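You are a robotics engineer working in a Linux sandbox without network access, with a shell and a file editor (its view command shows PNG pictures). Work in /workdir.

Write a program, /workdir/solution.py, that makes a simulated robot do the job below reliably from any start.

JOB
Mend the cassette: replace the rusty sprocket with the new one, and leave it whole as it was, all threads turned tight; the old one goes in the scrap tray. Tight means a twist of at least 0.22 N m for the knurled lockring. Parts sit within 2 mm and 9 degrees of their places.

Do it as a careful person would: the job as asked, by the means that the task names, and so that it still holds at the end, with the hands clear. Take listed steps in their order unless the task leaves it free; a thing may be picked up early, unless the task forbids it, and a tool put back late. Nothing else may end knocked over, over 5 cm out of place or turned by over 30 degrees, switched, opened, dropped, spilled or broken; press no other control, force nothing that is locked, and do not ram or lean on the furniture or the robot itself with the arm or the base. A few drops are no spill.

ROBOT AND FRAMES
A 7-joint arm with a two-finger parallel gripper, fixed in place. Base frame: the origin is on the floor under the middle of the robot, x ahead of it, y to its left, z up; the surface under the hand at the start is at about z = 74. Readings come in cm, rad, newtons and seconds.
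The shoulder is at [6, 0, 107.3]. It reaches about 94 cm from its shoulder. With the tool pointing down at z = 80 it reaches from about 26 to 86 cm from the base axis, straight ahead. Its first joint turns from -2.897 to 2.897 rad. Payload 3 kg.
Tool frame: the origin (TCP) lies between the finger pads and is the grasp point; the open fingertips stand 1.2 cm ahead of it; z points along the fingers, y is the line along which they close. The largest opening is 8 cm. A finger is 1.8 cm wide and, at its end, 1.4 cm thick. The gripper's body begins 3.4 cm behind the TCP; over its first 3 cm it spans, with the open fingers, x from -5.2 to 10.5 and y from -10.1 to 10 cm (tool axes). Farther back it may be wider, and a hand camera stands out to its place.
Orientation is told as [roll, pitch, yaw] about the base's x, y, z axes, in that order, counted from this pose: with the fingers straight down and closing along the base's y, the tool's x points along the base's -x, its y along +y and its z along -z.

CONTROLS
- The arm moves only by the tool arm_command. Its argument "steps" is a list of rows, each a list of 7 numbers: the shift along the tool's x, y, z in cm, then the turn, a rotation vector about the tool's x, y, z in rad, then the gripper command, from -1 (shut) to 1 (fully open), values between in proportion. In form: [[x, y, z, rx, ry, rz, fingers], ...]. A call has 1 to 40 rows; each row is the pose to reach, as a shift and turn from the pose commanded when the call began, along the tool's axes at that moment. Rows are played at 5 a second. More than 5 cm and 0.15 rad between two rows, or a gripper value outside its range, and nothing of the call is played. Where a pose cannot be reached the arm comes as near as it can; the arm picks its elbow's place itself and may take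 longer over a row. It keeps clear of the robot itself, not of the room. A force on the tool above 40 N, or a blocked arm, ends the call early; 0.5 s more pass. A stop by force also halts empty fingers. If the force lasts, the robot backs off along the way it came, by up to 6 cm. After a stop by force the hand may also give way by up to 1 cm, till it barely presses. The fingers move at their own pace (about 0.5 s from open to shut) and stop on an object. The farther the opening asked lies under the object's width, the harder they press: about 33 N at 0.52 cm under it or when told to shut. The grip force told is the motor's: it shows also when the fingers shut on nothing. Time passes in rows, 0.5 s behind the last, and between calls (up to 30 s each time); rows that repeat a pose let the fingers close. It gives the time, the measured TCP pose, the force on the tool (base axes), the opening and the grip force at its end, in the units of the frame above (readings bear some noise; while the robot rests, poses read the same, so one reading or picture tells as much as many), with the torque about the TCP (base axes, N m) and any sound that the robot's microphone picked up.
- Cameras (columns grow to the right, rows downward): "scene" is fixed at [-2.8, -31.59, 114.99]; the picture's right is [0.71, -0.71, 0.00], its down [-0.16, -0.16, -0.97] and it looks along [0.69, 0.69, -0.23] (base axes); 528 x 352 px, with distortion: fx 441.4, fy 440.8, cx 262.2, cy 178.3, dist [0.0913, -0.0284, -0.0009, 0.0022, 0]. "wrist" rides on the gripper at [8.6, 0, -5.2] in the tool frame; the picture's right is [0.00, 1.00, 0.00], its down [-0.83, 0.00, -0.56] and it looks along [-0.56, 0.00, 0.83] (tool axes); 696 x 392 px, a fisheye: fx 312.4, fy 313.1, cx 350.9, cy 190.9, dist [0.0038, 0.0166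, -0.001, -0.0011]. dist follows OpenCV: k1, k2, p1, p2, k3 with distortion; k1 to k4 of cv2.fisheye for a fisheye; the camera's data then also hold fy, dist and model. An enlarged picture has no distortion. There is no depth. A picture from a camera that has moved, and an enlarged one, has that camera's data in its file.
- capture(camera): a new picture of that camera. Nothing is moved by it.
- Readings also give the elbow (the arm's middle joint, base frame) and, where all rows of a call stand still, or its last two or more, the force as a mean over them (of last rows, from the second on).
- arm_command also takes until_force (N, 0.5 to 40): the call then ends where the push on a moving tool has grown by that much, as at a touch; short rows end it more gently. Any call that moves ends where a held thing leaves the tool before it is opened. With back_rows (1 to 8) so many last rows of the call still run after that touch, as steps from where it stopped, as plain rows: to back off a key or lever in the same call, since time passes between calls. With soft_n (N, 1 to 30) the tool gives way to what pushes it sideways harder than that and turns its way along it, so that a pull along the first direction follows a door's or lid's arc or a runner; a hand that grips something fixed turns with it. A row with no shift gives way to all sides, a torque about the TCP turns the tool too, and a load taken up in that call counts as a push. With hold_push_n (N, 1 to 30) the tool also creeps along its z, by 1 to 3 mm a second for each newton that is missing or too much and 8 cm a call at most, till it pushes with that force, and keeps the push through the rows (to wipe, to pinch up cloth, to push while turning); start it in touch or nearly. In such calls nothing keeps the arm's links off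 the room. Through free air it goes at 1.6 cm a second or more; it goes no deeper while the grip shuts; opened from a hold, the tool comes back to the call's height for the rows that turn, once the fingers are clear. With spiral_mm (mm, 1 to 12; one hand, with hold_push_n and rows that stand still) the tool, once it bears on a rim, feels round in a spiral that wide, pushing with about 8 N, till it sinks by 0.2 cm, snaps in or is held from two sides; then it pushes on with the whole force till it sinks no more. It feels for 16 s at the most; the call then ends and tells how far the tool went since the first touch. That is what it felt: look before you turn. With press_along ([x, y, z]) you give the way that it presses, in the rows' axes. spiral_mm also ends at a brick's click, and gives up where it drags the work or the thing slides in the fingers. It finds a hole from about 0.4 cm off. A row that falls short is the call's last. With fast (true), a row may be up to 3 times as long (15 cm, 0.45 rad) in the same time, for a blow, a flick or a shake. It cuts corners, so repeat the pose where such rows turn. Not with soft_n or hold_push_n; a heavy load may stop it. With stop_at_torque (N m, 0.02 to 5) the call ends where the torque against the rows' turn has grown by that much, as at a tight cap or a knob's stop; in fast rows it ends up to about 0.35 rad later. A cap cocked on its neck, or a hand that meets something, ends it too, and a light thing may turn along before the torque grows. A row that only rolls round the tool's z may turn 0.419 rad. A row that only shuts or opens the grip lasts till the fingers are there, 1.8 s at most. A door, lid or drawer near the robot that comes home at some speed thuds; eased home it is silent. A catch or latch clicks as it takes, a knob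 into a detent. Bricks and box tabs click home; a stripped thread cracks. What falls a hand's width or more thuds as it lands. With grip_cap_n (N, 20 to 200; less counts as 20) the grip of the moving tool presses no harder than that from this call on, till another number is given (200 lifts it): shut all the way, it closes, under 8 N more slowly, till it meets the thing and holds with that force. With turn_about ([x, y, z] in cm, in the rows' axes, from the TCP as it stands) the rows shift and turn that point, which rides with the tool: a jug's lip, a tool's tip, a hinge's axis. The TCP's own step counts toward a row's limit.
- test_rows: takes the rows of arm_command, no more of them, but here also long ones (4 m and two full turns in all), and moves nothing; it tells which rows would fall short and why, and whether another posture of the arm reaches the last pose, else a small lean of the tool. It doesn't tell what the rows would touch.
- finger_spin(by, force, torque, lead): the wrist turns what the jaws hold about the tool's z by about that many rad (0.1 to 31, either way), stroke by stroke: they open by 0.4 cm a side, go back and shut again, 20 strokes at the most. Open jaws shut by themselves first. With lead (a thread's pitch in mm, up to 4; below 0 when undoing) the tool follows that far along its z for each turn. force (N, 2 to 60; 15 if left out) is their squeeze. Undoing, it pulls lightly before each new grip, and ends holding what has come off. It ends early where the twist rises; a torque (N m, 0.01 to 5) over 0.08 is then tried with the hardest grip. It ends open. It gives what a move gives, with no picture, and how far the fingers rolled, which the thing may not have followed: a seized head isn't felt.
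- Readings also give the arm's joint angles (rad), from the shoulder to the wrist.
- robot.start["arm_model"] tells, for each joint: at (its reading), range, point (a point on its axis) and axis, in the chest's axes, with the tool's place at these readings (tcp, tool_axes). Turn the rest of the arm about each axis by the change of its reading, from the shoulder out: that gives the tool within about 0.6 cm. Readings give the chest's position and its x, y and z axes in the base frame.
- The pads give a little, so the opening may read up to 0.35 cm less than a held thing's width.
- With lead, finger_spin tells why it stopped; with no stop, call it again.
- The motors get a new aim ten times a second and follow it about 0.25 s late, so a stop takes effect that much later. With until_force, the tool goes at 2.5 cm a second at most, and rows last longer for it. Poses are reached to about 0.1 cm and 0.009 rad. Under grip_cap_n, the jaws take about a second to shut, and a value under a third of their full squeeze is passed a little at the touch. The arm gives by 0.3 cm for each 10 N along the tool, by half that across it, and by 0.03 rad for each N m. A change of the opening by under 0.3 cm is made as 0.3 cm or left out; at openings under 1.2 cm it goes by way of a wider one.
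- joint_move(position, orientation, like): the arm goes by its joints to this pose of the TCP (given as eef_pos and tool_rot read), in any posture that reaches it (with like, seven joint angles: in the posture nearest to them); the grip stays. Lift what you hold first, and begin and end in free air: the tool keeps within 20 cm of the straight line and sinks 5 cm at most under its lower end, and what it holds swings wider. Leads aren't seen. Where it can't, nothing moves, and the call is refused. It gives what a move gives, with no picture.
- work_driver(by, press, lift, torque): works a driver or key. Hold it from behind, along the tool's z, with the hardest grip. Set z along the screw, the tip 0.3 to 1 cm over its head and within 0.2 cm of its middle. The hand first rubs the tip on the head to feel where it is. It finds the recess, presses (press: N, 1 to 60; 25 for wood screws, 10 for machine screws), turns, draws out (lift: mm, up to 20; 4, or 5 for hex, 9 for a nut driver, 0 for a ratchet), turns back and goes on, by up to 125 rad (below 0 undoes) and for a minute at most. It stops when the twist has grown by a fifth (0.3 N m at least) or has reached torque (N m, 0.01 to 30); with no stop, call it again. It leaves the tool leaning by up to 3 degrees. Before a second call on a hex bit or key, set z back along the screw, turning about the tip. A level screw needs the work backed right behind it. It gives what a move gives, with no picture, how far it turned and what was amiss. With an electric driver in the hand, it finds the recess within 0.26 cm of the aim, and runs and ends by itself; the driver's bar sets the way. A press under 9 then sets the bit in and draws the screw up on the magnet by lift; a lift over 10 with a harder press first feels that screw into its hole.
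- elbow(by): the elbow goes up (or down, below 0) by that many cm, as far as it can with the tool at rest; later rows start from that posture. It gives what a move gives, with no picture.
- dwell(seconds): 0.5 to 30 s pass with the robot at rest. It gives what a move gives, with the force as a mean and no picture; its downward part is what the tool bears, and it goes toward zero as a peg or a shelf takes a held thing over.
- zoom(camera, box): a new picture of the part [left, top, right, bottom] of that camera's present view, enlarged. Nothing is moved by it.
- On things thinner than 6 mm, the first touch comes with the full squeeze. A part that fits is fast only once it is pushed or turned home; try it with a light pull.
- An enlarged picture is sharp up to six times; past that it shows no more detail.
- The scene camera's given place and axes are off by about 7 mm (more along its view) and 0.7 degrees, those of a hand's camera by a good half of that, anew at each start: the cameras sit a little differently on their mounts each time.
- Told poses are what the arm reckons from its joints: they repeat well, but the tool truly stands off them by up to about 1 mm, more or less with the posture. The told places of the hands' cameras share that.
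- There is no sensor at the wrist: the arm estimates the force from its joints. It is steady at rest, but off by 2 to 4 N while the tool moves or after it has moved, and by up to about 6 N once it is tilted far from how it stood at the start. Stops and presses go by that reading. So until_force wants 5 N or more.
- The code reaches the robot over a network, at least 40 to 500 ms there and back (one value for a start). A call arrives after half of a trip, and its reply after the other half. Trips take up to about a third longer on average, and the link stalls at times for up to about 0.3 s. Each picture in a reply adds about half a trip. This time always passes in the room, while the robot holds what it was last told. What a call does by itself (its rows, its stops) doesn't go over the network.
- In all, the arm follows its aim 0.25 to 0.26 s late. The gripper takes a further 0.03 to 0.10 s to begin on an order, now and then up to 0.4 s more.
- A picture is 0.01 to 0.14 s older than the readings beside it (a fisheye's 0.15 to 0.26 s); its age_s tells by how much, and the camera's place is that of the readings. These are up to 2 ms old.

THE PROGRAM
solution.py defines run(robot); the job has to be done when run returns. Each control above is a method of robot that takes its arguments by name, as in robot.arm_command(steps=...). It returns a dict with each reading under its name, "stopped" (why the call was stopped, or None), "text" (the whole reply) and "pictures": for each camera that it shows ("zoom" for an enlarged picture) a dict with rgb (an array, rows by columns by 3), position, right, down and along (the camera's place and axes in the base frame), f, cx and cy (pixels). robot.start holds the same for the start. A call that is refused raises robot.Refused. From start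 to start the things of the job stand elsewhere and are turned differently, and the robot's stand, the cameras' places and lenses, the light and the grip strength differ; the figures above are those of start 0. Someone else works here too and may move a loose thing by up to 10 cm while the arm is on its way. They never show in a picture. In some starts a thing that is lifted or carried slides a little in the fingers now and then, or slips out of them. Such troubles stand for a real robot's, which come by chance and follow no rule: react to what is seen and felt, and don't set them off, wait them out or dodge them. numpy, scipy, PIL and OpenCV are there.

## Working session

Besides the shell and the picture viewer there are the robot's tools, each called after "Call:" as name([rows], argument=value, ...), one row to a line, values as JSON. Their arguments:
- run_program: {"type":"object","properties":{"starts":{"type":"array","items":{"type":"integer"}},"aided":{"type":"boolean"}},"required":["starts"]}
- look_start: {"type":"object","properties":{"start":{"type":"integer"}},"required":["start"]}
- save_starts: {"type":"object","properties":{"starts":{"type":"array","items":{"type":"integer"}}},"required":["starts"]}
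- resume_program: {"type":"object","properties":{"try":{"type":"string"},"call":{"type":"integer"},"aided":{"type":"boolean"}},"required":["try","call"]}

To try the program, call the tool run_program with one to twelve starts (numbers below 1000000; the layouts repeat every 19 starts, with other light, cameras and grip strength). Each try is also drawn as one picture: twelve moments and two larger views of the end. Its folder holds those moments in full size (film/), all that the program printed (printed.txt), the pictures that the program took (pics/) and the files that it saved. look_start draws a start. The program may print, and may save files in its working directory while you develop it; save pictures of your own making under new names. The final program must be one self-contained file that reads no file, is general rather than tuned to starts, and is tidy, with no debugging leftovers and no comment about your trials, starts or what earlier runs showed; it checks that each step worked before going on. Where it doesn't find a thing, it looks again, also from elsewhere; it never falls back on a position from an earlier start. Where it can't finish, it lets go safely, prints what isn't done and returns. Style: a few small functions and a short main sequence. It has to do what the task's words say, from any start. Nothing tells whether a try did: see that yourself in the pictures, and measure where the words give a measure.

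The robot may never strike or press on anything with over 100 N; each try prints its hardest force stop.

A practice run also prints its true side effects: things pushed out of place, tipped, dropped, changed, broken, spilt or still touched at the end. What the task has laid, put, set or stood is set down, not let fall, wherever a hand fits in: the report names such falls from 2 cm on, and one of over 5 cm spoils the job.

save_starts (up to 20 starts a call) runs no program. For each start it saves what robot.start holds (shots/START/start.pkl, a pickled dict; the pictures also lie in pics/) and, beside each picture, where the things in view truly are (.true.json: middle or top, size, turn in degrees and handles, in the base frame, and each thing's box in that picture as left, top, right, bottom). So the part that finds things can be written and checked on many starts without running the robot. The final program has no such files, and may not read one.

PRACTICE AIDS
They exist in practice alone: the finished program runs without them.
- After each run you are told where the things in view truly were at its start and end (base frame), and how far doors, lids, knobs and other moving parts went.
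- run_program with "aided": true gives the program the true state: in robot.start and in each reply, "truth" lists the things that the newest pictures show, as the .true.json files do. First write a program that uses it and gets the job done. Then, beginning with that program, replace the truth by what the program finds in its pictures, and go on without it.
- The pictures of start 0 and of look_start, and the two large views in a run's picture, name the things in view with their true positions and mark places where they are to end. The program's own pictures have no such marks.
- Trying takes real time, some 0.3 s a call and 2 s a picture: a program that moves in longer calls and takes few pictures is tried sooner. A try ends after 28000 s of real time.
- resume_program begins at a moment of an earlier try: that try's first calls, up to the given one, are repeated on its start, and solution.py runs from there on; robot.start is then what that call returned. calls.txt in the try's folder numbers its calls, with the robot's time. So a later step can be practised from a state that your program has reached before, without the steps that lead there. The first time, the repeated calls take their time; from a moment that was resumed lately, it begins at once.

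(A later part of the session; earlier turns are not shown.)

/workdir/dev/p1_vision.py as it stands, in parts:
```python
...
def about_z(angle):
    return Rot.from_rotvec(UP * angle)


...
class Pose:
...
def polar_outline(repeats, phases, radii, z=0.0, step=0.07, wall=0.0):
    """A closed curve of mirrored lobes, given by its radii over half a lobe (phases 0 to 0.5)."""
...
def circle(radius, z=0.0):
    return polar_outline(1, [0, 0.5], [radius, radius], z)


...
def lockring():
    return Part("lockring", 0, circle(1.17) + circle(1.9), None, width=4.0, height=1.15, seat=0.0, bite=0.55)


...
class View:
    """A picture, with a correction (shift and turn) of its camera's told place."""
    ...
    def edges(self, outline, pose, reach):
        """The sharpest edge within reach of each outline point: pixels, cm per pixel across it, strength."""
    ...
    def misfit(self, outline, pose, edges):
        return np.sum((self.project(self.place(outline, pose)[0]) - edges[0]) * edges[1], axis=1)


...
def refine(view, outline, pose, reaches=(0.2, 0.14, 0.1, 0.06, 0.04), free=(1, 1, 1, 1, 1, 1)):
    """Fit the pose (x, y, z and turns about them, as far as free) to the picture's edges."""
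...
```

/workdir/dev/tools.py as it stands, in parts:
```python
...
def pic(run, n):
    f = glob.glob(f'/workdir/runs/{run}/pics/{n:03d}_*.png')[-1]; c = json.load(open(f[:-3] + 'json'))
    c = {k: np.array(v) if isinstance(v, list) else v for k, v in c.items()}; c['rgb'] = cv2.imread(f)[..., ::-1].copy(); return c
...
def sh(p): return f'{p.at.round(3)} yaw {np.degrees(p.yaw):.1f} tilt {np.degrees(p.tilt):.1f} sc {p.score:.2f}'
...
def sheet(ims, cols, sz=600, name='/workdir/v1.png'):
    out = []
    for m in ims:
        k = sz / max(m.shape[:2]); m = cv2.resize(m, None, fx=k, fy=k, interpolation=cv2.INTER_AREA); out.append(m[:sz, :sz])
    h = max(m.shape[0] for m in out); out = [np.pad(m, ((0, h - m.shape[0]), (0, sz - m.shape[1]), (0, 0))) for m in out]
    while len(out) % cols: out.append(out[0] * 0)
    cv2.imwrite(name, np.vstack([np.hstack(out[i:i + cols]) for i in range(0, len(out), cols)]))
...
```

```bash
cd /workdir/dev; cat p9_log.py; cat r1.py; cat lg.sh; cat tools.py; ls ../runs ../runs/013_start3 | head -80
```

```text
# ======== development logging
import time as _time
def _f(v):
    if isinstance(v, Pose): return f'<{np.round(v.at,2).tolist()} y{np.degrees(v.yaw):.1f} t{np.degrees(v.tilt):.1f} s{v.score:.2f}>'
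    if isinstance(v, Part): return v.name
    if isinstance(v, (np.ndarray, float)): return str(np.round(v, 5 if np.size(v) == 6 else 3).tolist())
    if isinstance(v, (tuple, list)): return '(' + ', '.join(map(_f, v)) + ')'
    if isinstance(v, (str, int, bool, np.bool_)) or v is None: return str(v)
    return getattr(v, '__name__', '.')
_D = [0]; _N = [0, 0.0]
def _p(s): print(f'{_N[0]:4d} {_N[1]:6.1f} ' + ' ' * _D[0] + s)
def _trace(f, enter):
    def g(*a, **k):
        if enter: _p(f'{f.__name__} ' + ' '.join(_f(x) for x in a[1:]))
        _D[0] += 1
        try: r = f(*a, **k)
        except (Retry, GiveUp) as e:
            if not hasattr(e, 'told'): e.told = 1; _p(f'!! {type(e).__name__} in {f.__name__}: {e}')
            raise
        finally: _D[0] -= 1
        if r is not None: _p(f'{f.__name__} -> {_f(r)}')
        return r
    g.__name__ = f.__name__
    return g
for _n, _v in list(vars(Job).items()):
    if callable(_v) and not isinstance(_v, staticmethod) and _n not in ('__init__', 'level', 'go', 'travel'):
        setattr(Job, _n, _trace(_v, _n not in ('see_held', 'see_hub', 'touch')))
for _n in ('locate', 'mount_from', 'spot_lockring', 'spot_tray', 'spot_free_mat', 'spot_parts'):
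    if _n in globals(): globals()[_n] = _trace(globals()[_n], False)
class _Rob:
    def __init__(s, r): s.r = r; s.start = r.start; s.Refused = r.Refused; s.seen = {}
    def __getattr__(s, n):
        def call(**k):
            o = getattr(s.r, n)(**k); _N[0] += 1; _N[1] = o.get('time_s', _N[1])
            if 'eef_pos' in o and n not in ('capture', 'zoom'):
                extra = [l.split('; the commanded')[0] for l in o['text'].split('\n') if not l.startswith(('chest', 'elbow', 'joint', 'time', 'eef', 'tool_rot', 'wrist', 'torque', 'opening', 'gripper', 'mean'))]
                _p(f"   . {n if n != 'arm_command' else len(k['steps'])} {({a: b for a, b in k.items() if a != 'steps'}) or ''} {o['eef_pos']} {o['tool_rot']} F{o['wrist_force']} Tz{o['torque'][2]} op{o['opening']} g{o['gripper_force']} {' | '.join(extra)}")
            for t in o.get('truth', []) if n == 'capture' else []:
                key = (t.get('centre'), t.get('yaw'), t.get('tilt'))
                if 'centre' in t and s.seen.get(t['name']) != key and 'board' not in t['name']: s.seen[t['name']] = key; _p(f"   # {t['name']} {key}")
            return o
        return call
_run = run
def run(robot):
    import sys, traceback
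    out, sys.stdout = sys.stdout, open('log.txt', 'w')
    try: _run(_Rob(robot))
    except BaseException: traceback.print_exc(file=sys.stdout); print('CRASH', traceback.format_exc()[-300:], file=out)
    finally: sys.stdout.close(); sys.stdout = out
def run(robot):
    job, ring = Job(robot), lockring()
    stack = [sprocket(teeth) for teeth in range(11, 16)]
    rusty, new = sprocket(16, "rusty sprocket", True), sprocket(16, "new sprocket")
    job.arm.mount = np.array([-0.257, 0.138, -0.552, 0.003, 0.0003, -0.007]); job.hub = Pose(np.array([64.53, 31.46, 91.65]), about_z(0))
    for p, xy in zip([ring] + stack, [(51.5, 17.6), (51.8, 24.5), (52, 32.1), (52.2, 42), (52.6, 50.3), (53.4, 59)]):
        p.pose = Pose(np.array([*xy, 75.3 + p.height]), about_z(-np.pi / 2)); p.home_yaw = -np.pi / 2
    job.arm.jaws = 0; job.held_yaw = -np.pi / 2 - .17
    job.scrap(rusty)
    new.home_yaw = -np.pi / 2
    for part in [new] + stack[::-1]:
        job.pick_up(part)
        job.slide_on(part)
    job.pick_up(ring)
    job.screw_on(ring)
    job.arm.look()
#!/bin/bash
grep -v "  \. [0-9]*  \[.*g[0-9.]* $" /workdir/runs/$1/log.txt | sed 's/stopped in row \([0-9]*\): the force on the tool changed by as much as was asked/TOUCH\1/; s/-tooth sprocket/T/; s/until_force/uf/' | cut -c1-${2:-190}
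import sys, re, json, glob, pickle, time
exec(open('/workdir/dev/p1_vision.py').read())
def pic(run, n):
    f = glob.glob(f'/workdir/runs/{run}/pics/{n:03d}_*.png')[-1]; c = json.load(open(f[:-3] + 'json'))
    c = {k: np.array(v) if isinstance(v, list) else v for k, v in c.items()}; c['rgb'] = cv2.imread(f)[..., ::-1].copy(); return c
def mount(run):
    l = [x for x in open(f'/workdir/runs/{run}/log.txt') if 'mount_from' in x][-1]
    return [np.array(v) for v in eval(l.split('->')[1])]
def sh(p): return f'{p.at.round(3)} yaw {np.degrees(p.yaw):.1f} tilt {np.degrees(p.tilt):.1f} sc {p.score:.2f}'
def draw(v, outline, pose, im=None, col=(0, 255, 255)):
    im = v.cam['rgb'][..., ::-1].copy() if im is None else im
    for p in v.project(pose.at + pose.rot.apply(outline.points)): cv2.circle(im, tuple(p.round().astype(int)), 1, col, -1)
    return im
def sheet(ims, cols, sz=600, name='/workdir/v1.png'):
    out = []
    for m in ims:
        k = sz / max(m.shape[:2]); m = cv2.resize(m, None, fx=k, fy=k, interpolation=cv2.INTER_AREA); out.append(m[:sz, :sz])
    h = max(m.shape[0] for m in out); out = [np.pad(m, ((0, h - m.shape[0]), (0, sz - m.shape[1]), (0, 0))) for m in out]
    while len(out) % cols: out.append(out[0] * 0)
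    cv2.imwrite(name, np.vstack([np.hstack(out[i:i + cols]) for i in range(0, len(out), cols)]))
def L(p): return pickle.load(open(f'/workdir/runs/{p}.pkl', 'rb'))
../runs:
002_start1
003_start3
004_start3
005_start3
006_start3
007_start3
008_start3
009_start3
010_start10
010_start3
010_start7
011_start3
012_start3
013_start3

../runs/013_start3:
calls.txt
film
film.png
log.txt
pics
printed.txt
solution.py
```

```bash
cd /workdir/dev; ./lg.sh 013_start3 170 | head -150; nproc; free -g
```

```text
   0    0.0 scrap rusty sprocket
   2  297.9     # new sprocket ([70.6, 14.4, 76.4], -90.0, 0)
   2  297.9     # fifteen tooth sprocket ([53.4, 59.0, 75.6], -90.0, 0)
   2  297.9     # fourteen tooth sprocket ([52.6, 50.3, 75.6], -90.0, 0)
   2  297.9     # thirteen tooth sprocket ([52.2, 42.0, 75.6], -90.0, 0)
   2  297.9     # twelve tooth sprocket ([52.0, 32.1, 75.6], -90.0, 0)
   2  297.9     # eleven tooth sprocket ([51.8, 24.5, 75.6], -89.0, 0)
   2  297.9     # knurled lockring ([51.5, 17.6, 76.0], 92.0, 0)
   2  297.9     # rusty sprocket ([52.6, 31.4, 94.6], -100.0, 0)
   2  297.9     # rear hub in its axle vice ([64.6, 31.4, 83.7], -90.0, 0)
   2  297.9     # scrap tray ([57.6, 7.4, 76.8], -90.0, 0)
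   2  297.9     # cassette leaflet ([93.0, 28.6, 87.3], -91.0, 0)
   2  297.9  spot_tray -> <[57.68, 7.21, 75.3] y90.0 t0.0 s1.00>
   4  301.1     # rusty sprocket ([57.8, 7.2, 94.7], -100.0, 0)
   4  301.1  spot_tray -> <[57.58, 7.46, 75.3] y90.0 t0.0 s1.00>
   4  301.1  set_down rusty sprocket [57.58, 7.46, 75.7] 0.0
   6  303.5       # rusty sprocket ([57.7, 7.4, 80.2], -100.0, 0)
   6  303.5       # towel ([76.7, -32.0, 76.1], None, None)
   7  303.5    locate -> <[57.68, 7.44, 80.37] y-98.6 t0.1 s0.76>
   7  303.5   see_held -> <[57.68, 7.44, 80.37] y-98.6 t0.1 s0.76>
   9  308.3      . 13 {'uf': 5} [57.46, 7.45, 77.04] [-0.002, 0.002, 0.002] F[1.5, 1.3, -0.5] Tz-0.01 op6.5 g36.1 TOUCH9
   9  308.3   release rusty sprocket
  11  311.2 pick_up new sprocket
  11  311.2  find new sprocket
  14  314.5      # rusty sprocket ([57.6, 7.4, 76.0], -100.0, 0)
  14  314.5   see_lying new sprocket <[70.56, 14.34, 76.58] y0.0 t0.0 s0.92>
  18  318.0    locate -> <[70.52, 14.46, 76.57] y-89.9 t0.2 s0.97>
  18  318.0   see_lying -> <[70.52, 14.46, 76.57] y-89.9 t0.2 s0.97>
  18  318.0  find -> <[70.52, 14.46, 76.57] y-89.9 t0.2 s0.97>
  18  318.0  grip new sprocket <[70.52, 14.46, 76.57] y-89.9 t0.2 s0.97> 0.176
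  20  321.3      . 5 {'uf': 8} [70.52, 14.5, 77.37] [-0.009, 0.0, 0.175] F[-0.4, 1.3, 1.4] Tz0.03 op7.6 g0.1 
  21  322.4 slide_on new sprocket
  21  322.4  line_up new sprocket 0.25
  24  326.7       # new sprocket ([64.6, 31.4, 97.7], -90.0, 0)
  25  326.7   see_hub -> <[64.54, 31.44, 91.65] y-0.0 t0.0 s0.81>
  27  326.7    locate -> <[64.54, 31.41, 97.81] y-89.5 t0.3 s0.84>
  27  326.7   see_held -> <[64.54, 31.41, 97.81] y-89.5 t0.3 s0.84>
  29  330.3       # new sprocket ([64.6, 31.4, 91.5], -90.0, 0)
  30  330.3    locate -> <[64.55, 31.51, 91.65] y-90.0 t0.3 s0.89>
  30  330.3   see_held -> <[64.55, 31.51, 91.65] y-90.0 t0.3 s0.89>
  34  334.1  line_up -> ([64.523, 31.395, 92.546], 0.174)
  35  341.6     . 35 {'uf': 6} [64.55, 31.44, 89.39] [-0.002, 0.0, 0.173] F[0.1, 2.1, 1.0] Tz0.04 op6.5 g35.3 TOUCH35
  35  341.6  release new sprocket
  37  344.5 pick_up 15T
  37  344.5  find 15T
  37  344.5   see_lying 15T <[53.4, 59.0, 75.77] y-90.0 t0.0 s0.00>
  41  350.1       # new sprocket ([64.6, 31.4, 88.4], -90.0, 0)
  42  350.1    locate -> <[53.33, 59.0, 75.74] y-89.6 t0.2 s0.98>
  42  350.1   see_lying -> <[53.33, 59.0, 75.74] y-89.6 t0.2 s0.98>
  42  350.1  find -> <[53.33, 59.0, 75.74] y-89.6 t0.2 s0.98>
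  42  350.1  grip 15T <[53.33, 59.0, 75.74] y-89.6 t0.2 s0.98> 0.181
  44  353.5      . 6 {'uf': 8} [53.34, 58.94, 76.53] [-0.004, -0.004, 0.181] F[0.1, -0.5, -0.4] Tz-0.01 op7.2 g0.1 
  45  354.7 slide_on 15T
  45  354.7  line_up 15T 0.25
  48  359.6       # fifteen tooth sprocket ([64.4, 31.4, 97.9], -90.0, 0)
  49  359.6   see_hub -> <[64.54, 31.47, 91.65] y0.1 t0.0 s0.84>
  51  359.6    locate -> <[64.43, 31.48, 98.0] y29.7 t0.6 s0.83>
  51  359.6   see_held -> <[64.43, 31.48, 98.0] y29.7 t0.6 s0.83>
  53  363.1       # fifteen tooth sprocket ([64.5, 31.5, 91.6], -90.0, 0)
  54  363.1    locate -> <[64.53, 31.56, 91.67] y30.2 t0.5 s0.87>
  54  363.1   see_held -> <[64.53, 31.56, 91.67] y30.2 t0.5 s0.87>
  58  366.8  line_up -> ([64.528, 31.434, 92.476], 0.175)
  59  373.6     . 31 {'uf': 6} [64.53, 31.43, 89.79] [0.0, 0.0, 0.178] F[-0.9, -0.3, 2.8] Tz0.05 op6.1 g36.1 TOUCH31
  59  373.6  release 15T
  61  376.5 pick_up 14T
  61  376.5  find 14T
  61  376.5   see_lying 14T <[52.6, 50.3, 75.77] y-90.0 t0.0 s0.00>
  65  382.0       # fifteen tooth sprocket ([64.6, 31.4, 88.9], -90.0, 0)
  66  382.0    locate -> <[52.53, 50.24, 75.77] y-90.3 t0.2 s0.99>
  66  382.0   see_lying -> <[52.53, 50.24, 75.77] y-90.3 t0.2 s0.99>
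  66  382.0  find -> <[52.53, 50.24, 75.77] y-90.3 t0.2 s0.99>
  66  382.0  grip 14T <[52.53, 50.24, 75.77] y-90.3 t0.2 s0.99> 0.169
  68  385.2      . 5 {'uf': 8} [52.55, 50.3, 76.62] [0.0, 0.002, 0.164] F[0.7, 1.0, 1.7] Tz0.0 op6.79 g0.1 
  69  386.4 slide_on 14T
  69  386.4  line_up 14T 0.25
  72  390.9       # fourteen tooth sprocket ([64.5, 31.4, 97.6], -90.0, 0)
  73  390.9   see_hub -> <[64.5, 31.45, 91.65] y0.4 t0.0 s0.82>
  74  390.9       # fourteen tooth sprocket ([64.5, 31.4, 97.7], -90.0, 1)
  75  390.9    locate -> <[64.52, 31.47, 97.86] y-90.1 t0.5 s0.85>
  75  390.9   see_held -> <[64.52, 31.47, 97.86] y-90.1 t0.5 s0.85>
  77  394.4       # fourteen tooth sprocket ([64.5, 31.4, 91.5], -90.0, 1)
  78  394.4    locate -> <[64.5, 31.42, 91.6] y-90.1 t0.3 s0.89>
  78  394.4   see_held -> <[64.5, 31.42, 91.6] y-90.1 t0.3 s0.89>
  82  398.0  line_up -> ([64.486, 31.414, 92.558], 0.175)
  83  403.7     . 26 {'uf': 6} [64.54, 31.43, 90.35] [-0.005, -0.004, 0.173] F[1.0, -0.8, 0.8] Tz0.16 op5.71 g36.0 TOUCH26
  83  403.7  release 14T
  85  406.4 pick_up 13T
  85  406.4  find 13T
  85  406.4   see_lying 13T <[52.2, 42.0, 75.77] y-90.0 t0.0 s0.00>
  89  411.4       # new sprocket ([64.5, 31.4, 88.4], -90.0, 0)
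  89  411.4       # fifteen tooth sprocket ([64.5, 31.4, 88.9], -90.0, 0)
  89  411.4       # fourteen tooth sprocket ([64.5, 31.4, 89.4], -90.0, 0)
  90  411.4    locate -> <[52.16, 42.06, 75.77] y-90.2 t0.2 s0.99>
  90  411.4   see_lying -> <[52.16, 42.06, 75.77] y-90.2 t0.2 s0.99>
  90  411.4  find -> <[52.16, 42.06, 75.77] y-90.2 t0.2 s0.99>
  90  411.4  grip 13T <[52.16, 42.06, 75.77] y-90.2 t0.2 s0.99> 0.171
  92  414.6      . 5 {'uf': 8} [52.23, 42.09, 76.65] [-0.004, -0.002, 0.171] F[1.1, 2.6, 1.0] Tz0.04 op6.4 g0.0 
  95  417.5 slide_on 13T
  95  417.5  line_up 13T 0.25
  98  421.6       # thirteen tooth sprocket ([64.5, 31.5, 97.7], -90.0, 1)
  99  421.6   see_hub -> <[64.55, 31.46, 91.65] y0.1 t0.0 s0.85>
 101  421.6    locate -> <[64.5, 31.54, 97.87] y-90.0 t0.4 s0.84>
 101  421.6   see_held -> <[64.5, 31.54, 97.87] y-90.0 t0.4 s0.84>
 103  425.1       # thirteen tooth sprocket ([64.6, 31.4, 91.5], -90.0, 1)
 104  425.1    locate -> <[64.58, 31.48, 91.66] y-90.0 t0.3 s0.89>
 104  425.1   see_held -> <[64.58, 31.48, 91.66] y-90.0 t0.3 s0.89>
 104  425.1  line_up -> ([64.584, 31.423, 92.495], 0.171)
 105  430.4     . 21 {'uf': 6} [64.62, 31.47, 90.76] [-0.003, 0.0, 0.178] F[2.6, 0.7, 2.1] Tz-0.1 op5.33 g35.8 TOUCH21
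 105  430.4  release 13T
 107  433.1 pick_up 12T
 107  433.1  find 12T
 107  433.1   see_lying 12T <[52.0, 32.1, 75.77] y-90.0 t0.0 s0.00>
 111  437.9       # thirteen tooth sprocket ([64.6, 31.4, 89.9], -90.0, 0)
 112  437.9    locate -> <[51.97, 32.11, 75.78] y-89.5 t0.2 s0.95>
 112  437.9   see_lying -> <[51.97, 32.11, 75.78] y-89.5 t0.2 s0.95>
 112  437.9  find -> <[51.97, 32.11, 75.78] y-89.5 t0.2 s0.95>
 112  437.9  grip 12T <[51.97, 32.11, 75.78] y-89.5 t0.2 s0.95> 0.183
 114  441.4      . 6 {'uf': 8} [51.98, 32.13, 76.54] [0.0, 0.002, 0.183] F[-0.9, 1.7, 1.7] Tz0.0 op6.0 g0.0 
 117  444.0 slide_on 12T
 117  444.0  line_up 12T 0.25
 120  447.9       # twelve tooth sprocket ([64.7, 31.5, 97.8], -90.0, 1)
 121  447.9   see_hub -> <[64.53, 31.48, 91.65] y0.1 t0.0 s0.82>
 123  447.9    locate -> <[64.65, 31.56, 97.94] y-89.5 t0.5 s0.82>
 123  447.9   see_held -> <[64.65, 31.56, 97.94] y-89.5 t0.5 s0.82>
 125  451.4       # twelve tooth sprocket ([64.7, 31.4, 91.6], -90.0, 1)
 126  451.4    locate -> <[64.63, 31.5, 91.68] y-90.0 t0.5 s0.88>
 126  451.4   see_held -> <[64.63, 31.5, 91.68] y-90.0 t0.5 s0.88>
 127  452.8  line_up -> ([64.463, 31.422, 92.409], 0.175)
 128  456.7     . 16 {'uf': 6} [64.46, 31.44, 91.19] [-0.004, -0.003, 0.174] F[0.9, 0.0, 2.3] Tz0.09 op4.92 g36.2 TOUCH16
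 128  456.7  release 12T
 130  459.6 pick_up 11T
 130  459.6  find 11T
 130  459.6   see_lying 11T <[51.8, 24.5, 75.77] y-90.0 t0.0 s0.00>
 133  463.2       # twelve tooth sprocket ([64.6, 31.4, 90.3], -90.0, 0)
 134  463.2    locate -> <[51.78, 24.49, 75.82] y-89.3 t0.2 s0.97>
 134  463.2   see_lying -> <[51.78, 24.49, 75.82] y-89.3 t0.2 s0.97>
 134  463.2  find -> <[51.78, 24.49, 75.82] y-89.3 t0.2 s0.97>
 134  463.2  grip 11T <[51.78, 24.49, 75.82] y-89.3 t0.2 s0.97> 0.187
 136  466.5      . 5 {'uf': 8} [51.75, 24.44, 76.66] [-0.003, 0.007, 0.192] F[1.1, 0.0, -1.1] Tz-0.01 op5.59 g0.1 
 137  467.6 slide_on 11T
 137  467.6  line_up 11T 0.25
 140  471.5       # eleven tooth sprocket ([64.6, 31.4, 97.7], -90.0, 1)
 141  471.5   see_hub -> <[64.53, 31.47, 91.65] y-0.4 t0.0 s0.84>
 143  471.5    locate -> <[64.55, 31.43, 97.85] y-90.3 t0.8 s0.86>
 143  471.5   see_held -> <[64.55, 31.43, 97.85] y-90.3 t0.8 s0.86>
 145  475.1       # eleven tooth sprocket ([64.5, 31.4, 91.6], -90.0, 1)
 146  475.1    locate -> <[64.47, 31.49, 91.68] y-90.3 t0.8 s0.88>
 146  475.1   see_held -> <[64.47, 31.49, 91.68] y-90.3 t0.8 s0.88>
 150  478.7  line_up -> ([64.537, 31.431, 92.516], 0.179)
 151  481.9     . 12 {'uf': 6} [64.58, 31.41, 91.74] [0.002, 0.003, 0.178] F[1.4, -0.5, 0.8] Tz0.08 op4.53 g36.3 TOUCH12
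2
               total        used        free      shared  buff/cache   available
Mem:               3           0           3           0           0           3
Swap:              0           0           0
```

View /workdir/runs/013_start3/film.png

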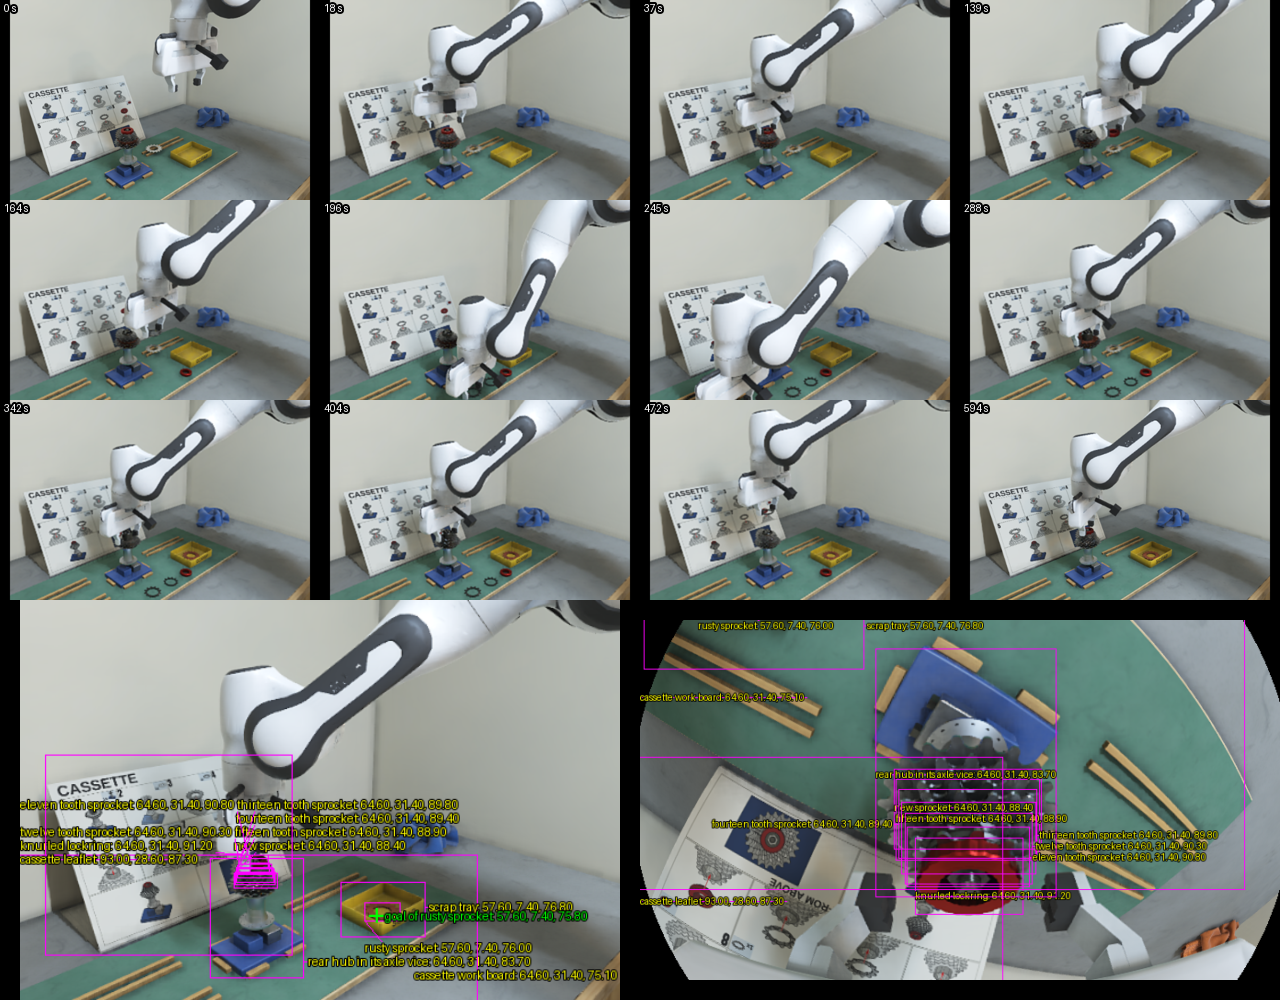

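```bash
cd /workdir/dev; ./lg.sh 013_start3 260 | tail -32; ls ../runs/013_start3/pics | tail -24; ls ../runs/012_start3/pics | head -60 | tr '\n' ' '; ./lg.sh 012_start3 200 | head -70
```

```text
 150  478.7  line_up -> ([64.537, 31.431, 92.516], 0.179)
 151  481.9     . 12 {'uf': 6} [64.58, 31.41, 91.74] [0.002, 0.003, 0.178] F[1.4, -0.5, 0.8] Tz0.08 op4.53 g36.3 TOUCH12
 151  481.9  release 11T
 153  484.8 pick_up lockring
 153  484.8  find lockring
 153  484.8   see_lying lockring <[51.5, 17.6, 76.45] y-90.0 t0.0 s0.00>
 156  488.8       # twelve tooth sprocket ([64.5, 31.4, 90.3], -90.0, 0)
 156  488.8       # eleven tooth sprocket ([64.6, 31.4, 90.8], -90.0, 0)
 157  488.8    locate -> <[51.19, 17.58, 76.85] y-84.6 t2.2 s0.70>
 157  488.8   see_lying -> <[51.19, 17.58, 76.85] y-84.6 t2.2 s0.70>
 157  488.8  find -> <[51.19, 17.58, 76.85] y-84.6 t2.2 s0.70>
 157  488.8  grip lockring <[51.19, 17.58, 76.85] y-84.6 t2.2 s0.70> 0
 159  492.4      . 6 {'uf': 8} [51.17, 17.6, 77.5] [0.002, -0.001, -0.003] F[1.1, 0.2, 1.4] Tz0.08 op4.9 g0.1 
 160  493.6 screw_on lockring
 160  493.6  line_up lockring 0.25
 163  497.9       # knurled lockring ([64.7, 31.4, 97.0], 92.0, 0)
 164  497.9   see_hub -> <[64.54, 31.43, 91.65] y-0.1 t0.0 s0.72>
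 166  497.9    locate -> <[64.65, 31.44, 97.54] y-81.7 t0.6 s0.85>
 166  497.9   see_held -> <[64.65, 31.44, 97.54] y-81.7 t0.6 s0.85>
 168  501.0       # knurled lockring ([64.6, 31.4, 91.8], 92.0, 1)
 169  501.0    locate -> <[64.61, 31.49, 92.31] y-74.3 t0.9 s0.89>
 169  501.0   see_held -> <[64.61, 31.49, 92.31] y-74.3 t0.9 s0.89>
 173  504.5  line_up -> ([64.32, 31.426, 93.391], -0.003)
 174  506.2     . 11 {'uf': 6} [64.33, 31.45, 93.02] [0.002, -0.004, -0.003] F[1.5, -1.1, 2.0] Tz0.08 op3.85 g35.7 TOUCH6
 175  570.3     . finger_spin {'by': 31, 'force': 40, 'lead': 1.1, 'torque': 0.4} [64.58, 31.43, 92.73] [-0.005, 0.004, -1.758] F[2.0, -0.2, -1.1] Tz-0.03 op5.91 g0.0 fingers rolled: 17.453 | strokes: 7
 176  593.9     . finger_spin {'by': 31, 'force': 40, 'lead': 1.1, 'torque': 0.4} [64.53, 31.41, 92.66] [0.002, -0.006, 0.555] F[1.3, 1.2, 0.4] Tz0.0 op5.87 g0.0 fingers rolled: 1.518 | strokes: 3 | stopped: the twist at the wrist rose to the torque asked for
 177  593.9    # new sprocket ([64.6, 31.4, 88.4], -90.0, 0)
 177  593.9    # fifteen tooth sprocket ([64.6, 31.4, 88.9], -90.0, 0)
 177  593.9    # fourteen tooth sprocket ([64.6, 31.4, 89.4], -90.0, 0)
 177  593.9    # thirteen tooth sprocket ([64.6, 31.4, 89.8], -90.0, 0)
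 177  593.9    # twelve tooth sprocket ([64.6, 31.4, 90.3], -90.0, 0)
 177  593.9    # knurled lockring ([64.6, 31.4, 91.2], 75.0, 0)
338_zoom.json
338_zoom.png
340_wrist.json
340_wrist.png
341_zoom.json
341_zoom.png
351_wrist.json
351_wrist.png
352_zoom.json
352_zoom.png
359_wrist.json
359_wrist.png
360_zoom.json
360_zoom.png
361_wrist.json
361_wrist.png
362_zoom.json
362_zoom.png
364_wrist.json
364_wrist.png
365_zoom.json
365_zoom.png
374_wrist.json
374_wrist.png
000_scene.json 000_scene.png 000_wrist.json 000_wrist.png 002_wrist.json 002_wrist.png 004_wrist.json 004_wrist.png 005_zoom.json 005_zoom.png 008_wrist.json 008_wrist.png 009_zoom.json 009_zoom.png 011_wrist.json 011_wrist.png 012_zoom.json 012_zoom.png 015_wrist.json 015_wrist.png 016_zoom.json 016_zoom.png 018_wrist.json 018_wrist.png 019_zoom.json 019_zoom.png 022_wrist.json 022_wrist.png 023_zoom.json 023_zoom.png 025_wrist.json 025_wrist.png 026_zoom.json 026_zoom.png 029_wrist.json 029_wrist.png 030_zoom.json 030_zoom.png 049_wrist.json 049_wrist.png 052_wrist.json 052_wrist.png 053_zoom.json 053_zoom.png 061_wrist.json 061_wrist.png 062_zoom.json 062_zoom.png 069_wrist.json 069_wrist.png 070_zoom.json 070_zoom.png 073_wrist.json 073_wrist.png 076_wrist.json 076_wrist.png 077_zoom.json 077_zoom.png 085_wrist.json 085_wrist.png    0    0.0 find_hub 
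   0    0.0  spot_lockring -> [63.6, 31.6, 91.75]
   2    2.2     # new sprocket ([70.6, 14.4, 76.4], -90.0, 0)
   2    2.2     # fifteen tooth sprocket ([64.6, 31.4, 88.9], -90.0, 0)
   2    2.2     # fourteen tooth sprocket ([64.6, 31.4, 89.4], -90.0, 0)
   2    2.2     # thirteen tooth sprocket ([64.6, 31.4, 89.8], -90.0, 0)
   2    2.2     # twelve tooth sprocket ([64.6, 31.4, 90.3], -90.0, 0)
   2    2.2     # eleven tooth sprocket ([64.6, 31.4, 90.8], -90.0, 0)
   2    2.2     # knurled lockring ([64.6, 31.4, 91.2], -90.0, 0)
   2    2.2     # rusty sprocket ([64.6, 31.4, 88.4], -90.0, 0)
   2    2.2     # rear hub in its axle vice ([64.6, 31.4, 83.7], -90.0, 0)
   2    2.2     # scrap tray ([57.6, 7.4, 76.8], -90.0, 0)
   2    2.2     # cassette leaflet ([93.0, 28.6, 87.3], -91.0, 0)
   2    2.2  spot_lockring -> [64.1, 31.8, 91.75]
   2    2.2 calibrate lockring
   5    4.0  locate -> <[64.5, 31.79, 91.69] y8.5 t3.3 s0.68>
   8    6.0  locate -> <[64.56, 31.77, 91.32] y-2.1 t0.9 s0.68>
  11    8.5  locate -> <[64.59, 31.56, 91.5] y5.5 t2.2 s0.69>
  14   12.2  locate -> <[64.32, 31.52, 91.54] y1.2 t2.3 s0.68>
  17   15.8  locate -> <[64.28, 31.29, 91.22] y1.6 t1.0 s0.85>
  20   17.9  locate -> <[64.28, 31.3, 91.19] y6.5 t0.2 s0.87>
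  23   21.3  locate -> <[64.35, 31.67, 91.17] y-2.5 t0.3 s0.86>
  26   24.9  locate -> <[64.63, 31.7, 91.3] y8.7 t1.3 s0.73>
  26   24.9  mount_from -> ([-0.257, 0.193, -0.634, 0.003, 0.0, -0.007], [64.553, 31.457, 91.75], 0.012)
  29   31.4      . 26 {'uf': 5} [64.56, 31.48, 92.85] [0.0, 0.002, -0.002] F[0.4, -0.7, 1.3] Tz0.04 op2.01 g0.0 TOUCH17
  30   32.2  touch -> 91.65
  30   32.2  mount_from -> ([-0.257, 0.138, -0.552, 0.003, 0.0, -0.007], [64.553, 31.457, 91.65], 0.012)
  30   32.2 unscrew lockring
  30   32.2  grip lockring <[64.55, 31.46, 91.65] y0.0 t0.0 s0.00> 0
  32   35.2      . 6 {'uf': 8} [64.5, 31.52, 92.26] [0.0, 0.002, -0.002] F[1.6, -1.4, 0.8] Tz0.07 op4.9 g0.0 
  35   98.3     . finger_spin {'by': -31, 'force': 40, 'lead': -1.1} [64.56, 31.49, 92.58] [0.0, 0.005, -2.082] F[-1.1, 0.2, 0.2] Tz0.03 op5.97 g0.0 fingers rolled: -13.631 | strokes: 6
  36  129.4     . finger_spin {'by': -31, 'force': 40, 'lead': -1.1} [64.48, 31.46, 93.17] [-0.005, 0.005, -2.084] F[1.5, -0.8, 0.6] Tz0.09 op3.87 g35.5 fingers rolled: -6.283 | strokes: 3 | stopped: 
  37  131.0 park lockring
  40  138.7     # thirteen tooth sprocket ([64.6, 31.4, 89.9], -90.0, 0)
  40  138.7     # knurled lockring ([52.6, 31.4, 94.5], 92.0, 1)
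  40  138.7  spot_free_mat -> [51.353, 17.657, 75.3]
  40  138.7  set_down lockring [51.353, 17.657, 75.3] 0
  43  142.3       # knurled lockring ([51.4, 17.7, 79.5], 92.0, 1)
  44  142.3    locate -> <[51.31, 17.69, 80.07] y-1.1 t0.2 s0.89>
  44  142.3   see_held -> <[51.31, 17.69, 80.07] y-1.1 t0.2 s0.89>
  46  146.3      . 13 {'uf': 5} [51.42, 17.56, 77.22] [0.001, 0.0, 0.0] F[1.2, 0.2, 0.7] Tz0.0 op3.87 g36.1 TOUCH8
  46  146.3   release lockring
  48  149.2 lift_off 11T
  51  153.1      # knurled lockring ([51.5, 17.6, 76.0], 92.0, 0)
  52  153.1  see_hub -> <[64.55, 31.47, 91.65] y0.6 t0.0 s0.73>
  52  153.1  grip 11T <[64.55, 31.47, 90.95] y-90.0 t0.0 s0.00> 0.185
  54  156.7      . 6 {'uf': 8} [64.55, 31.47, 91.83] [-0.002, 0.002, 0.181] F[-0.5, -0.9, 0.3] Tz0.07 op5.56 g0.0 
  56  159.9     . 5 {'uf': 15} [64.58, 31.49, 92.88] [-0.002, 0.002, 0.19] F[0.3, 0.1, 1.4] Tz0.02 op4.53 g36.6 
  58  161.6      # thirteen tooth sprocket ([64.6, 31.4, 89.8], -90.0, 0)
  58  161.6      # eleven tooth sprocket ([64.5, 31.4, 97.6], -89.0, 0)
  59  161.6   locate -> <[64.51, 31.49, 97.68] y-89.3 t0.2 s0.86>
  59  161.6  see_held -> <[64.51, 31.49, 97.68] y-89.3 t0.2 s0.86>
  59  161.6 park 11T
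  61  164.1     # eleven tooth sprocket ([52.5, 31.4, 94.6], -89.0, 0)
  61  164.1  spot_free_mat -> [51.745, 24.468, 75.3]
  61  164.1  set_down 11T [51.745, 24.468, 75.3] 0.185
  64  167.4       # eleven tooth sprocket ([51.7, 24.5, 79.7], -89.0, 0)
  65  167.4    locate -> <[51.7, 24.53, 79.9] y-89.3 t0.1 s0.90>
  65  167.4   see_held -> <[51.7, 24.53, 79.9] y-89.3 t0.1 s0.90>
  67  171.6      . 12 {'uf': 5} [51.77, 24.46, 76.72] [0.0, 0.0, 0.185] F[0.3, 1.0, 1.7] Tz0.08 op4.53 g36.1 TOUCH9
  67  171.6   release 11T
  69  174.4 lift_off 12T
  72  178.1      # thirteen tooth sprocket ([64.6, 31.4, 89.9], -90.0, 0)
  72  178.1      # eleven tooth sprocket ([51.8, 24.5, 75.6], -89.0, 0)
  73  178.1  see_hub -> <[64.54, 31.46, 91.65] y0.3 t0.0 s0.85>
  73  178.1  grip 12T <[64.54, 31.46, 90.48] y-90.0 t0.0 s0.00> 0.179
  75  181.4      . 5 {'uf': 8} [64.51, 31.41, 91.26] [0.0, 0.002, 0.173] F[0.8, -0.8, 2.0] Tz0.09 op6.03 g0.1 
  77  185.0     . 7 {'uf': 15} [64.53, 31.46, 92.9] [0.002, 0.002, 0.182] F[0.9, -0.5, -0.1] Tz0.02 op4.92 g35.8 
  79  186.8      # twelve tooth sprocket ([64.5, 31.5, 97.7], -89.0, 0)
  80  186.8   locate -> <[64.54, 31.53, 97.84] y-89.4 t0.2 s0.83>
```

```bash
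cd /workdir/dev; cat > t2.py <<'E'
exec(open('tools.py').read())
m=np.array([-0.257, 0.138, -0.552, 0.003, 0.0003, -0.007])
ring=lockring(); ims=[]
for run,n,at in (('013_start3',352,[51.45,17.6,76.45]),('013_start3',362,[64.65,31.44,97.5]),('013_start3',365,[64.6,31.45,92.3]),('012_start3',5,[64.55,31.46,91.65]),('012_start3',30,[64.55,31.46,91.65]),('012_start3',53,[51.31,17.69,80.0])):
    v=View(pic(run,n),m); g=Pose(np.array(at),about_z(0))
    ims.append(v.cam['rgb'][...,::-1].copy())
sheet(ims,3,560)
E
python3 t2.py
```

```text
(no output)
```

View /workdir/v1.png

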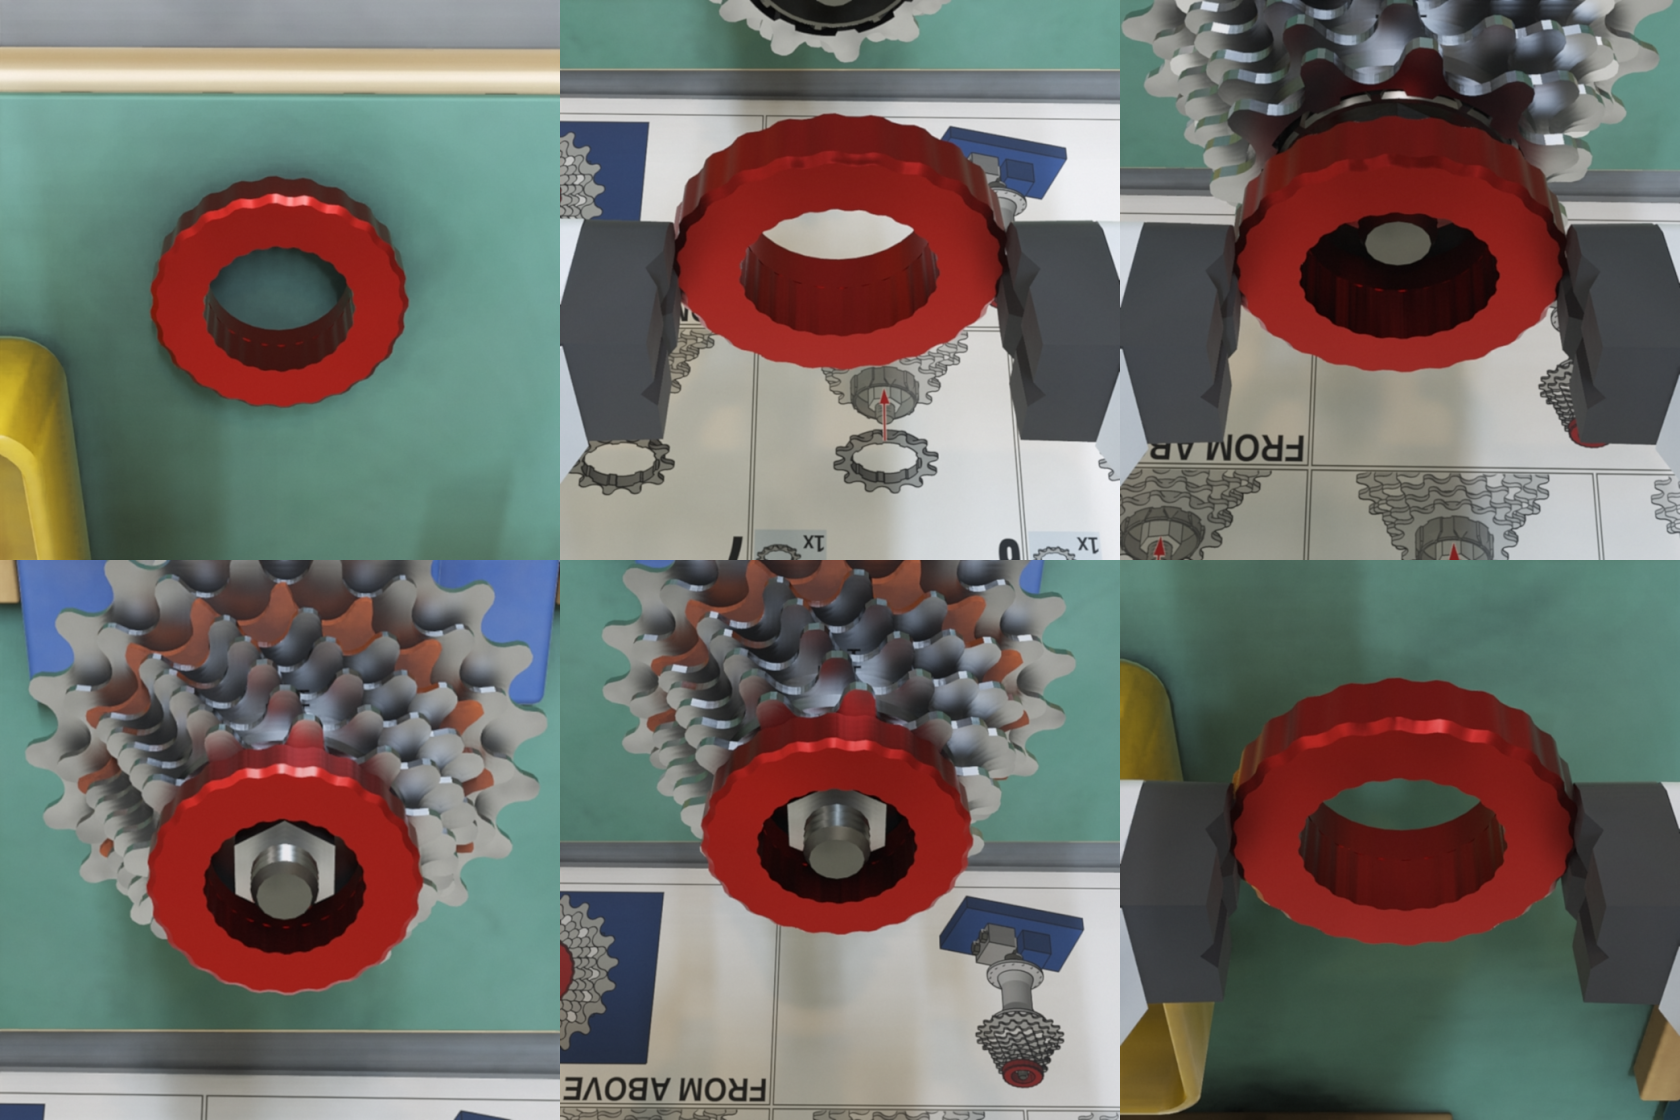

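```bash
cd /workdir/dev; cat > t2.py <<'E'
exec(open('tools.py').read())
m=np.array([-0.257, 0.138, -0.552, 0.003, 0.0003, -0.007])
cases=(('013_start3',352,[51.45,17.6,76.45]),('013_start3',362,[64.65,31.44,97.5]),('013_start3',365,[64.6,31.45,92.3]),('012_start3',5,[64.55,31.46,91.65]),('012_start3',30,[64.55,31.46,91.65]),('012_start3',53,[51.31,17.69,80.0]))
def prof(v,pose,r,z,wall=0,reach=0.07):
    o=polar_outline(1,[0,.5],[r,r],z,step=0.02,wall=wall)
    e=v.edges(o,pose,reach); d=v.misfit(o,pose,e); a=np.arctan2(o.points[:,1],o.points[:,0])
    return a,r-d,e[2]
import matplotlib; matplotlib.use('Agg'); import matplotlib.pyplot as plt
fig,ax=plt.subplots(6,2,figsize=(18,12))
for i,(run,n,at) in enumerate(cases):
    v=View(pic(run,n),m); g=Pose(np.array(at),about_z(0))
    p=refine(v,circle(1.17),g,free=(1,1,i in(1,2,5),0,0,0)); print(sh(p))
    a,r,w=prof(v,p,1.17,0); ax[i,0].scatter(np.degrees(a),r,c=w,s=4,vmin=0,vmax=1)
    a,r,w=prof(v,p,1.97,-0.08,0.54,0.09); ax[i,1].scatter(np.degrees(a),r,c=w,s=4,vmin=0,vmax=1)
plt.tight_layout(); plt.savefig('/workdir/v1.png',dpi=80)
E
python3 t2.py
```

```text
Traceback (most recent call last):
  File "/workdir/dev/t2.py", line 8, in <module>
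    import matplotlib; matplotlib.use('Agg'); import matplotlib.pyplot as plt
    ^^^^^^^^^^^^^^^^^
ModuleNotFoundError: No module named 'matplotlib'
```

View /workdir/v1.png

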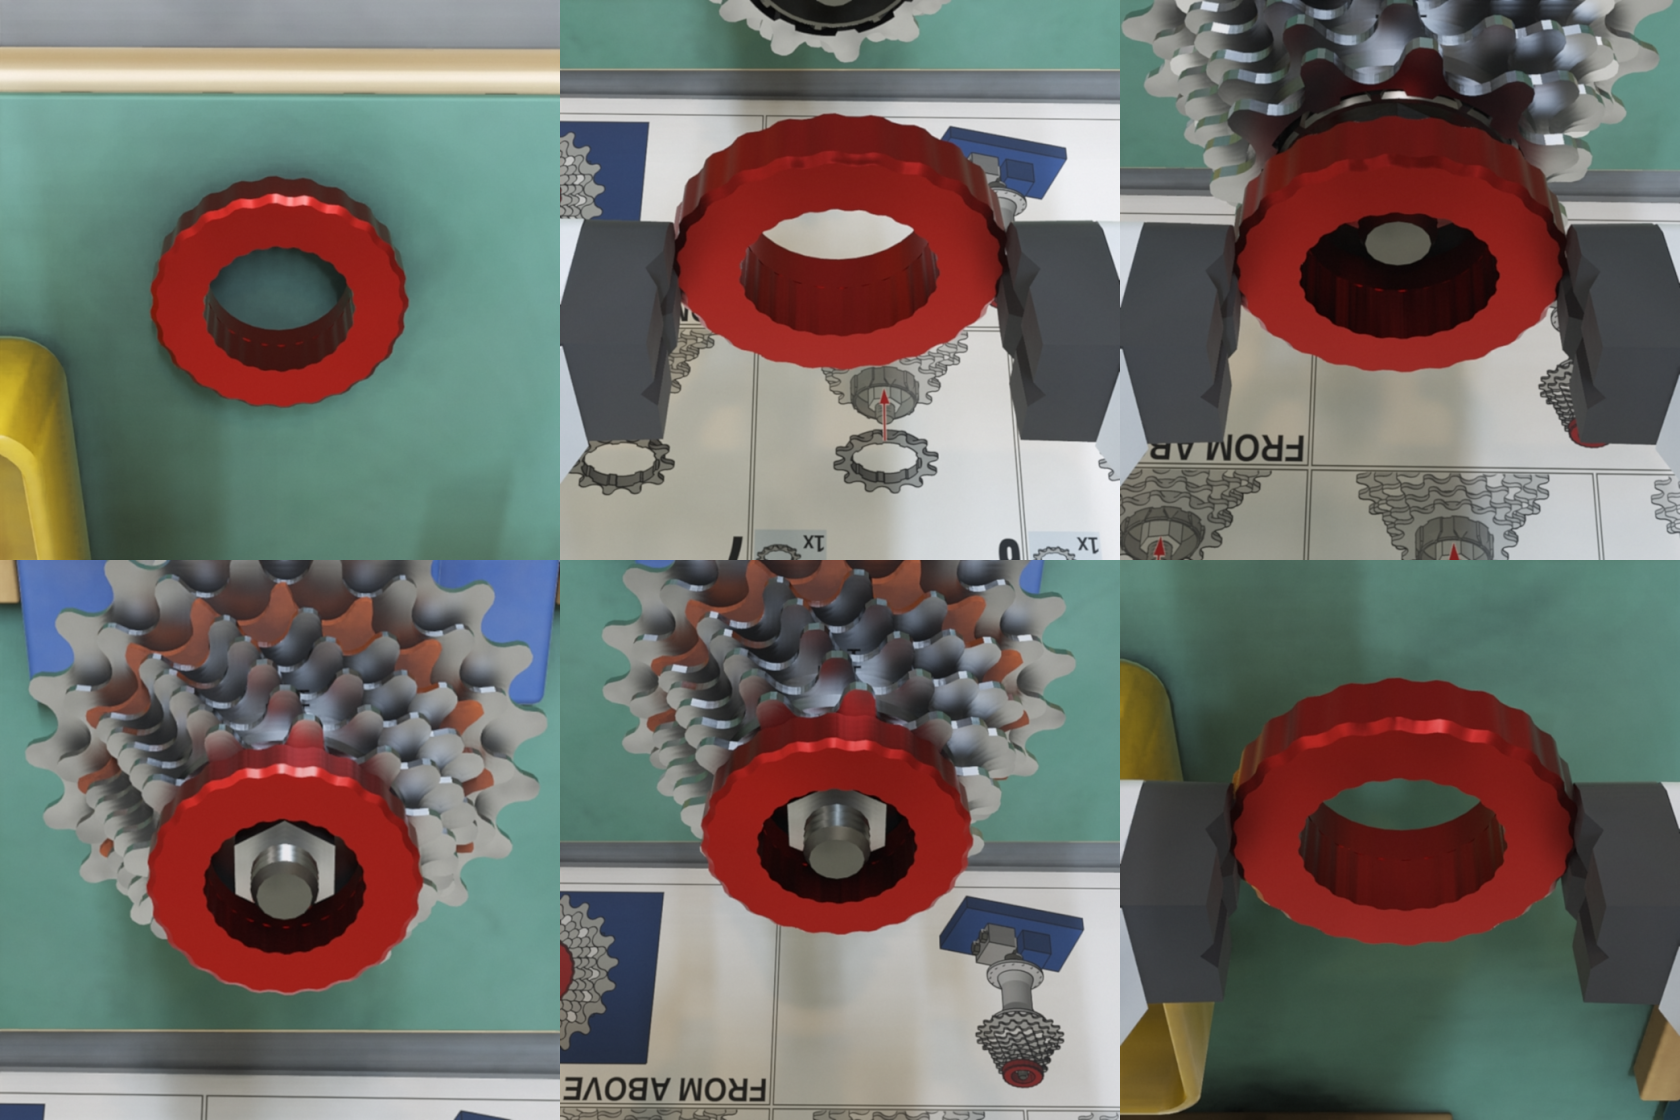

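```bash
cd /workdir/dev; cat > t2.py <<'E'
exec(open('tools.py').read())
m=np.array([-0.257, 0.138, -0.552, 0.003, 0.0003, -0.007])
cases=(('013_start3',352,[51.45,17.6,76.45]),('013_start3',362,[64.65,31.44,97.5]),('013_start3',365,[64.6,31.45,92.3]),('012_start3',5,[64.55,31.46,91.65]),('012_start3',30,[64.55,31.46,91.65]),('012_start3',53,[51.31,17.69,80.0]))
def prof(v,pose,r,z,wall=0,reach=0.07):
    o=polar_outline(1,[0,.5],[r,r],z,step=0.02,wall=wall)
    e=v.edges(o,pose,reach); d=v.misfit(o,pose,e); a=np.arctan2(o.points[:,1],o.points[:,0])
    return a,-d,e[2]
im=np.full((6*130,1460,3),255,np.uint8)
for i,(run,n,at) in enumerate(cases):
    v=View(pic(run,n),m); g=Pose(np.array(at),about_z(0))
    p=refine(v,circle(1.17),g,free=(1,1,i in(1,2,5),0,0,0)); print(sh(p))
    for j,(a,r,w) in enumerate((prof(v,p,1.17,0),prof(v,p,1.97,-0.08,0.54,0.09))):
        for lv in(-.05,0,.05): cv2.line(im,(j*730,int(i*130+65-lv*500)),(j*730+720,int(i*130+65-lv*500)),(200,200,200) if lv else (255,0,0))
        for x,y,c in zip(a,r,w): cv2.circle(im,(int(j*730+360+np.degrees(x)*2),int(i*130+65-y*500)),1,(int(255*(1-c)),)*3,-1)
cv2.imwrite('/workdir/v1.png',im)
E
python3 t2.py
```

```text
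[51.46  17.584 76.45 ] yaw 0.0 tilt 0.0 sc 0.98
[64.663 31.444 97.532] yaw 0.0 tilt 0.0 sc 0.95
[64.667 31.487 92.264] yaw 0.0 tilt 0.0 sc 0.96
[64.61  31.532 91.65 ] yaw 0.0 tilt 0.0 sc 0.95
[64.558 31.467 91.65 ] yaw 0.0 tilt 0.0 sc 0.91
[51.293 17.69  80.08 ] yaw 0.0 tilt 0.0 sc 0.96
```

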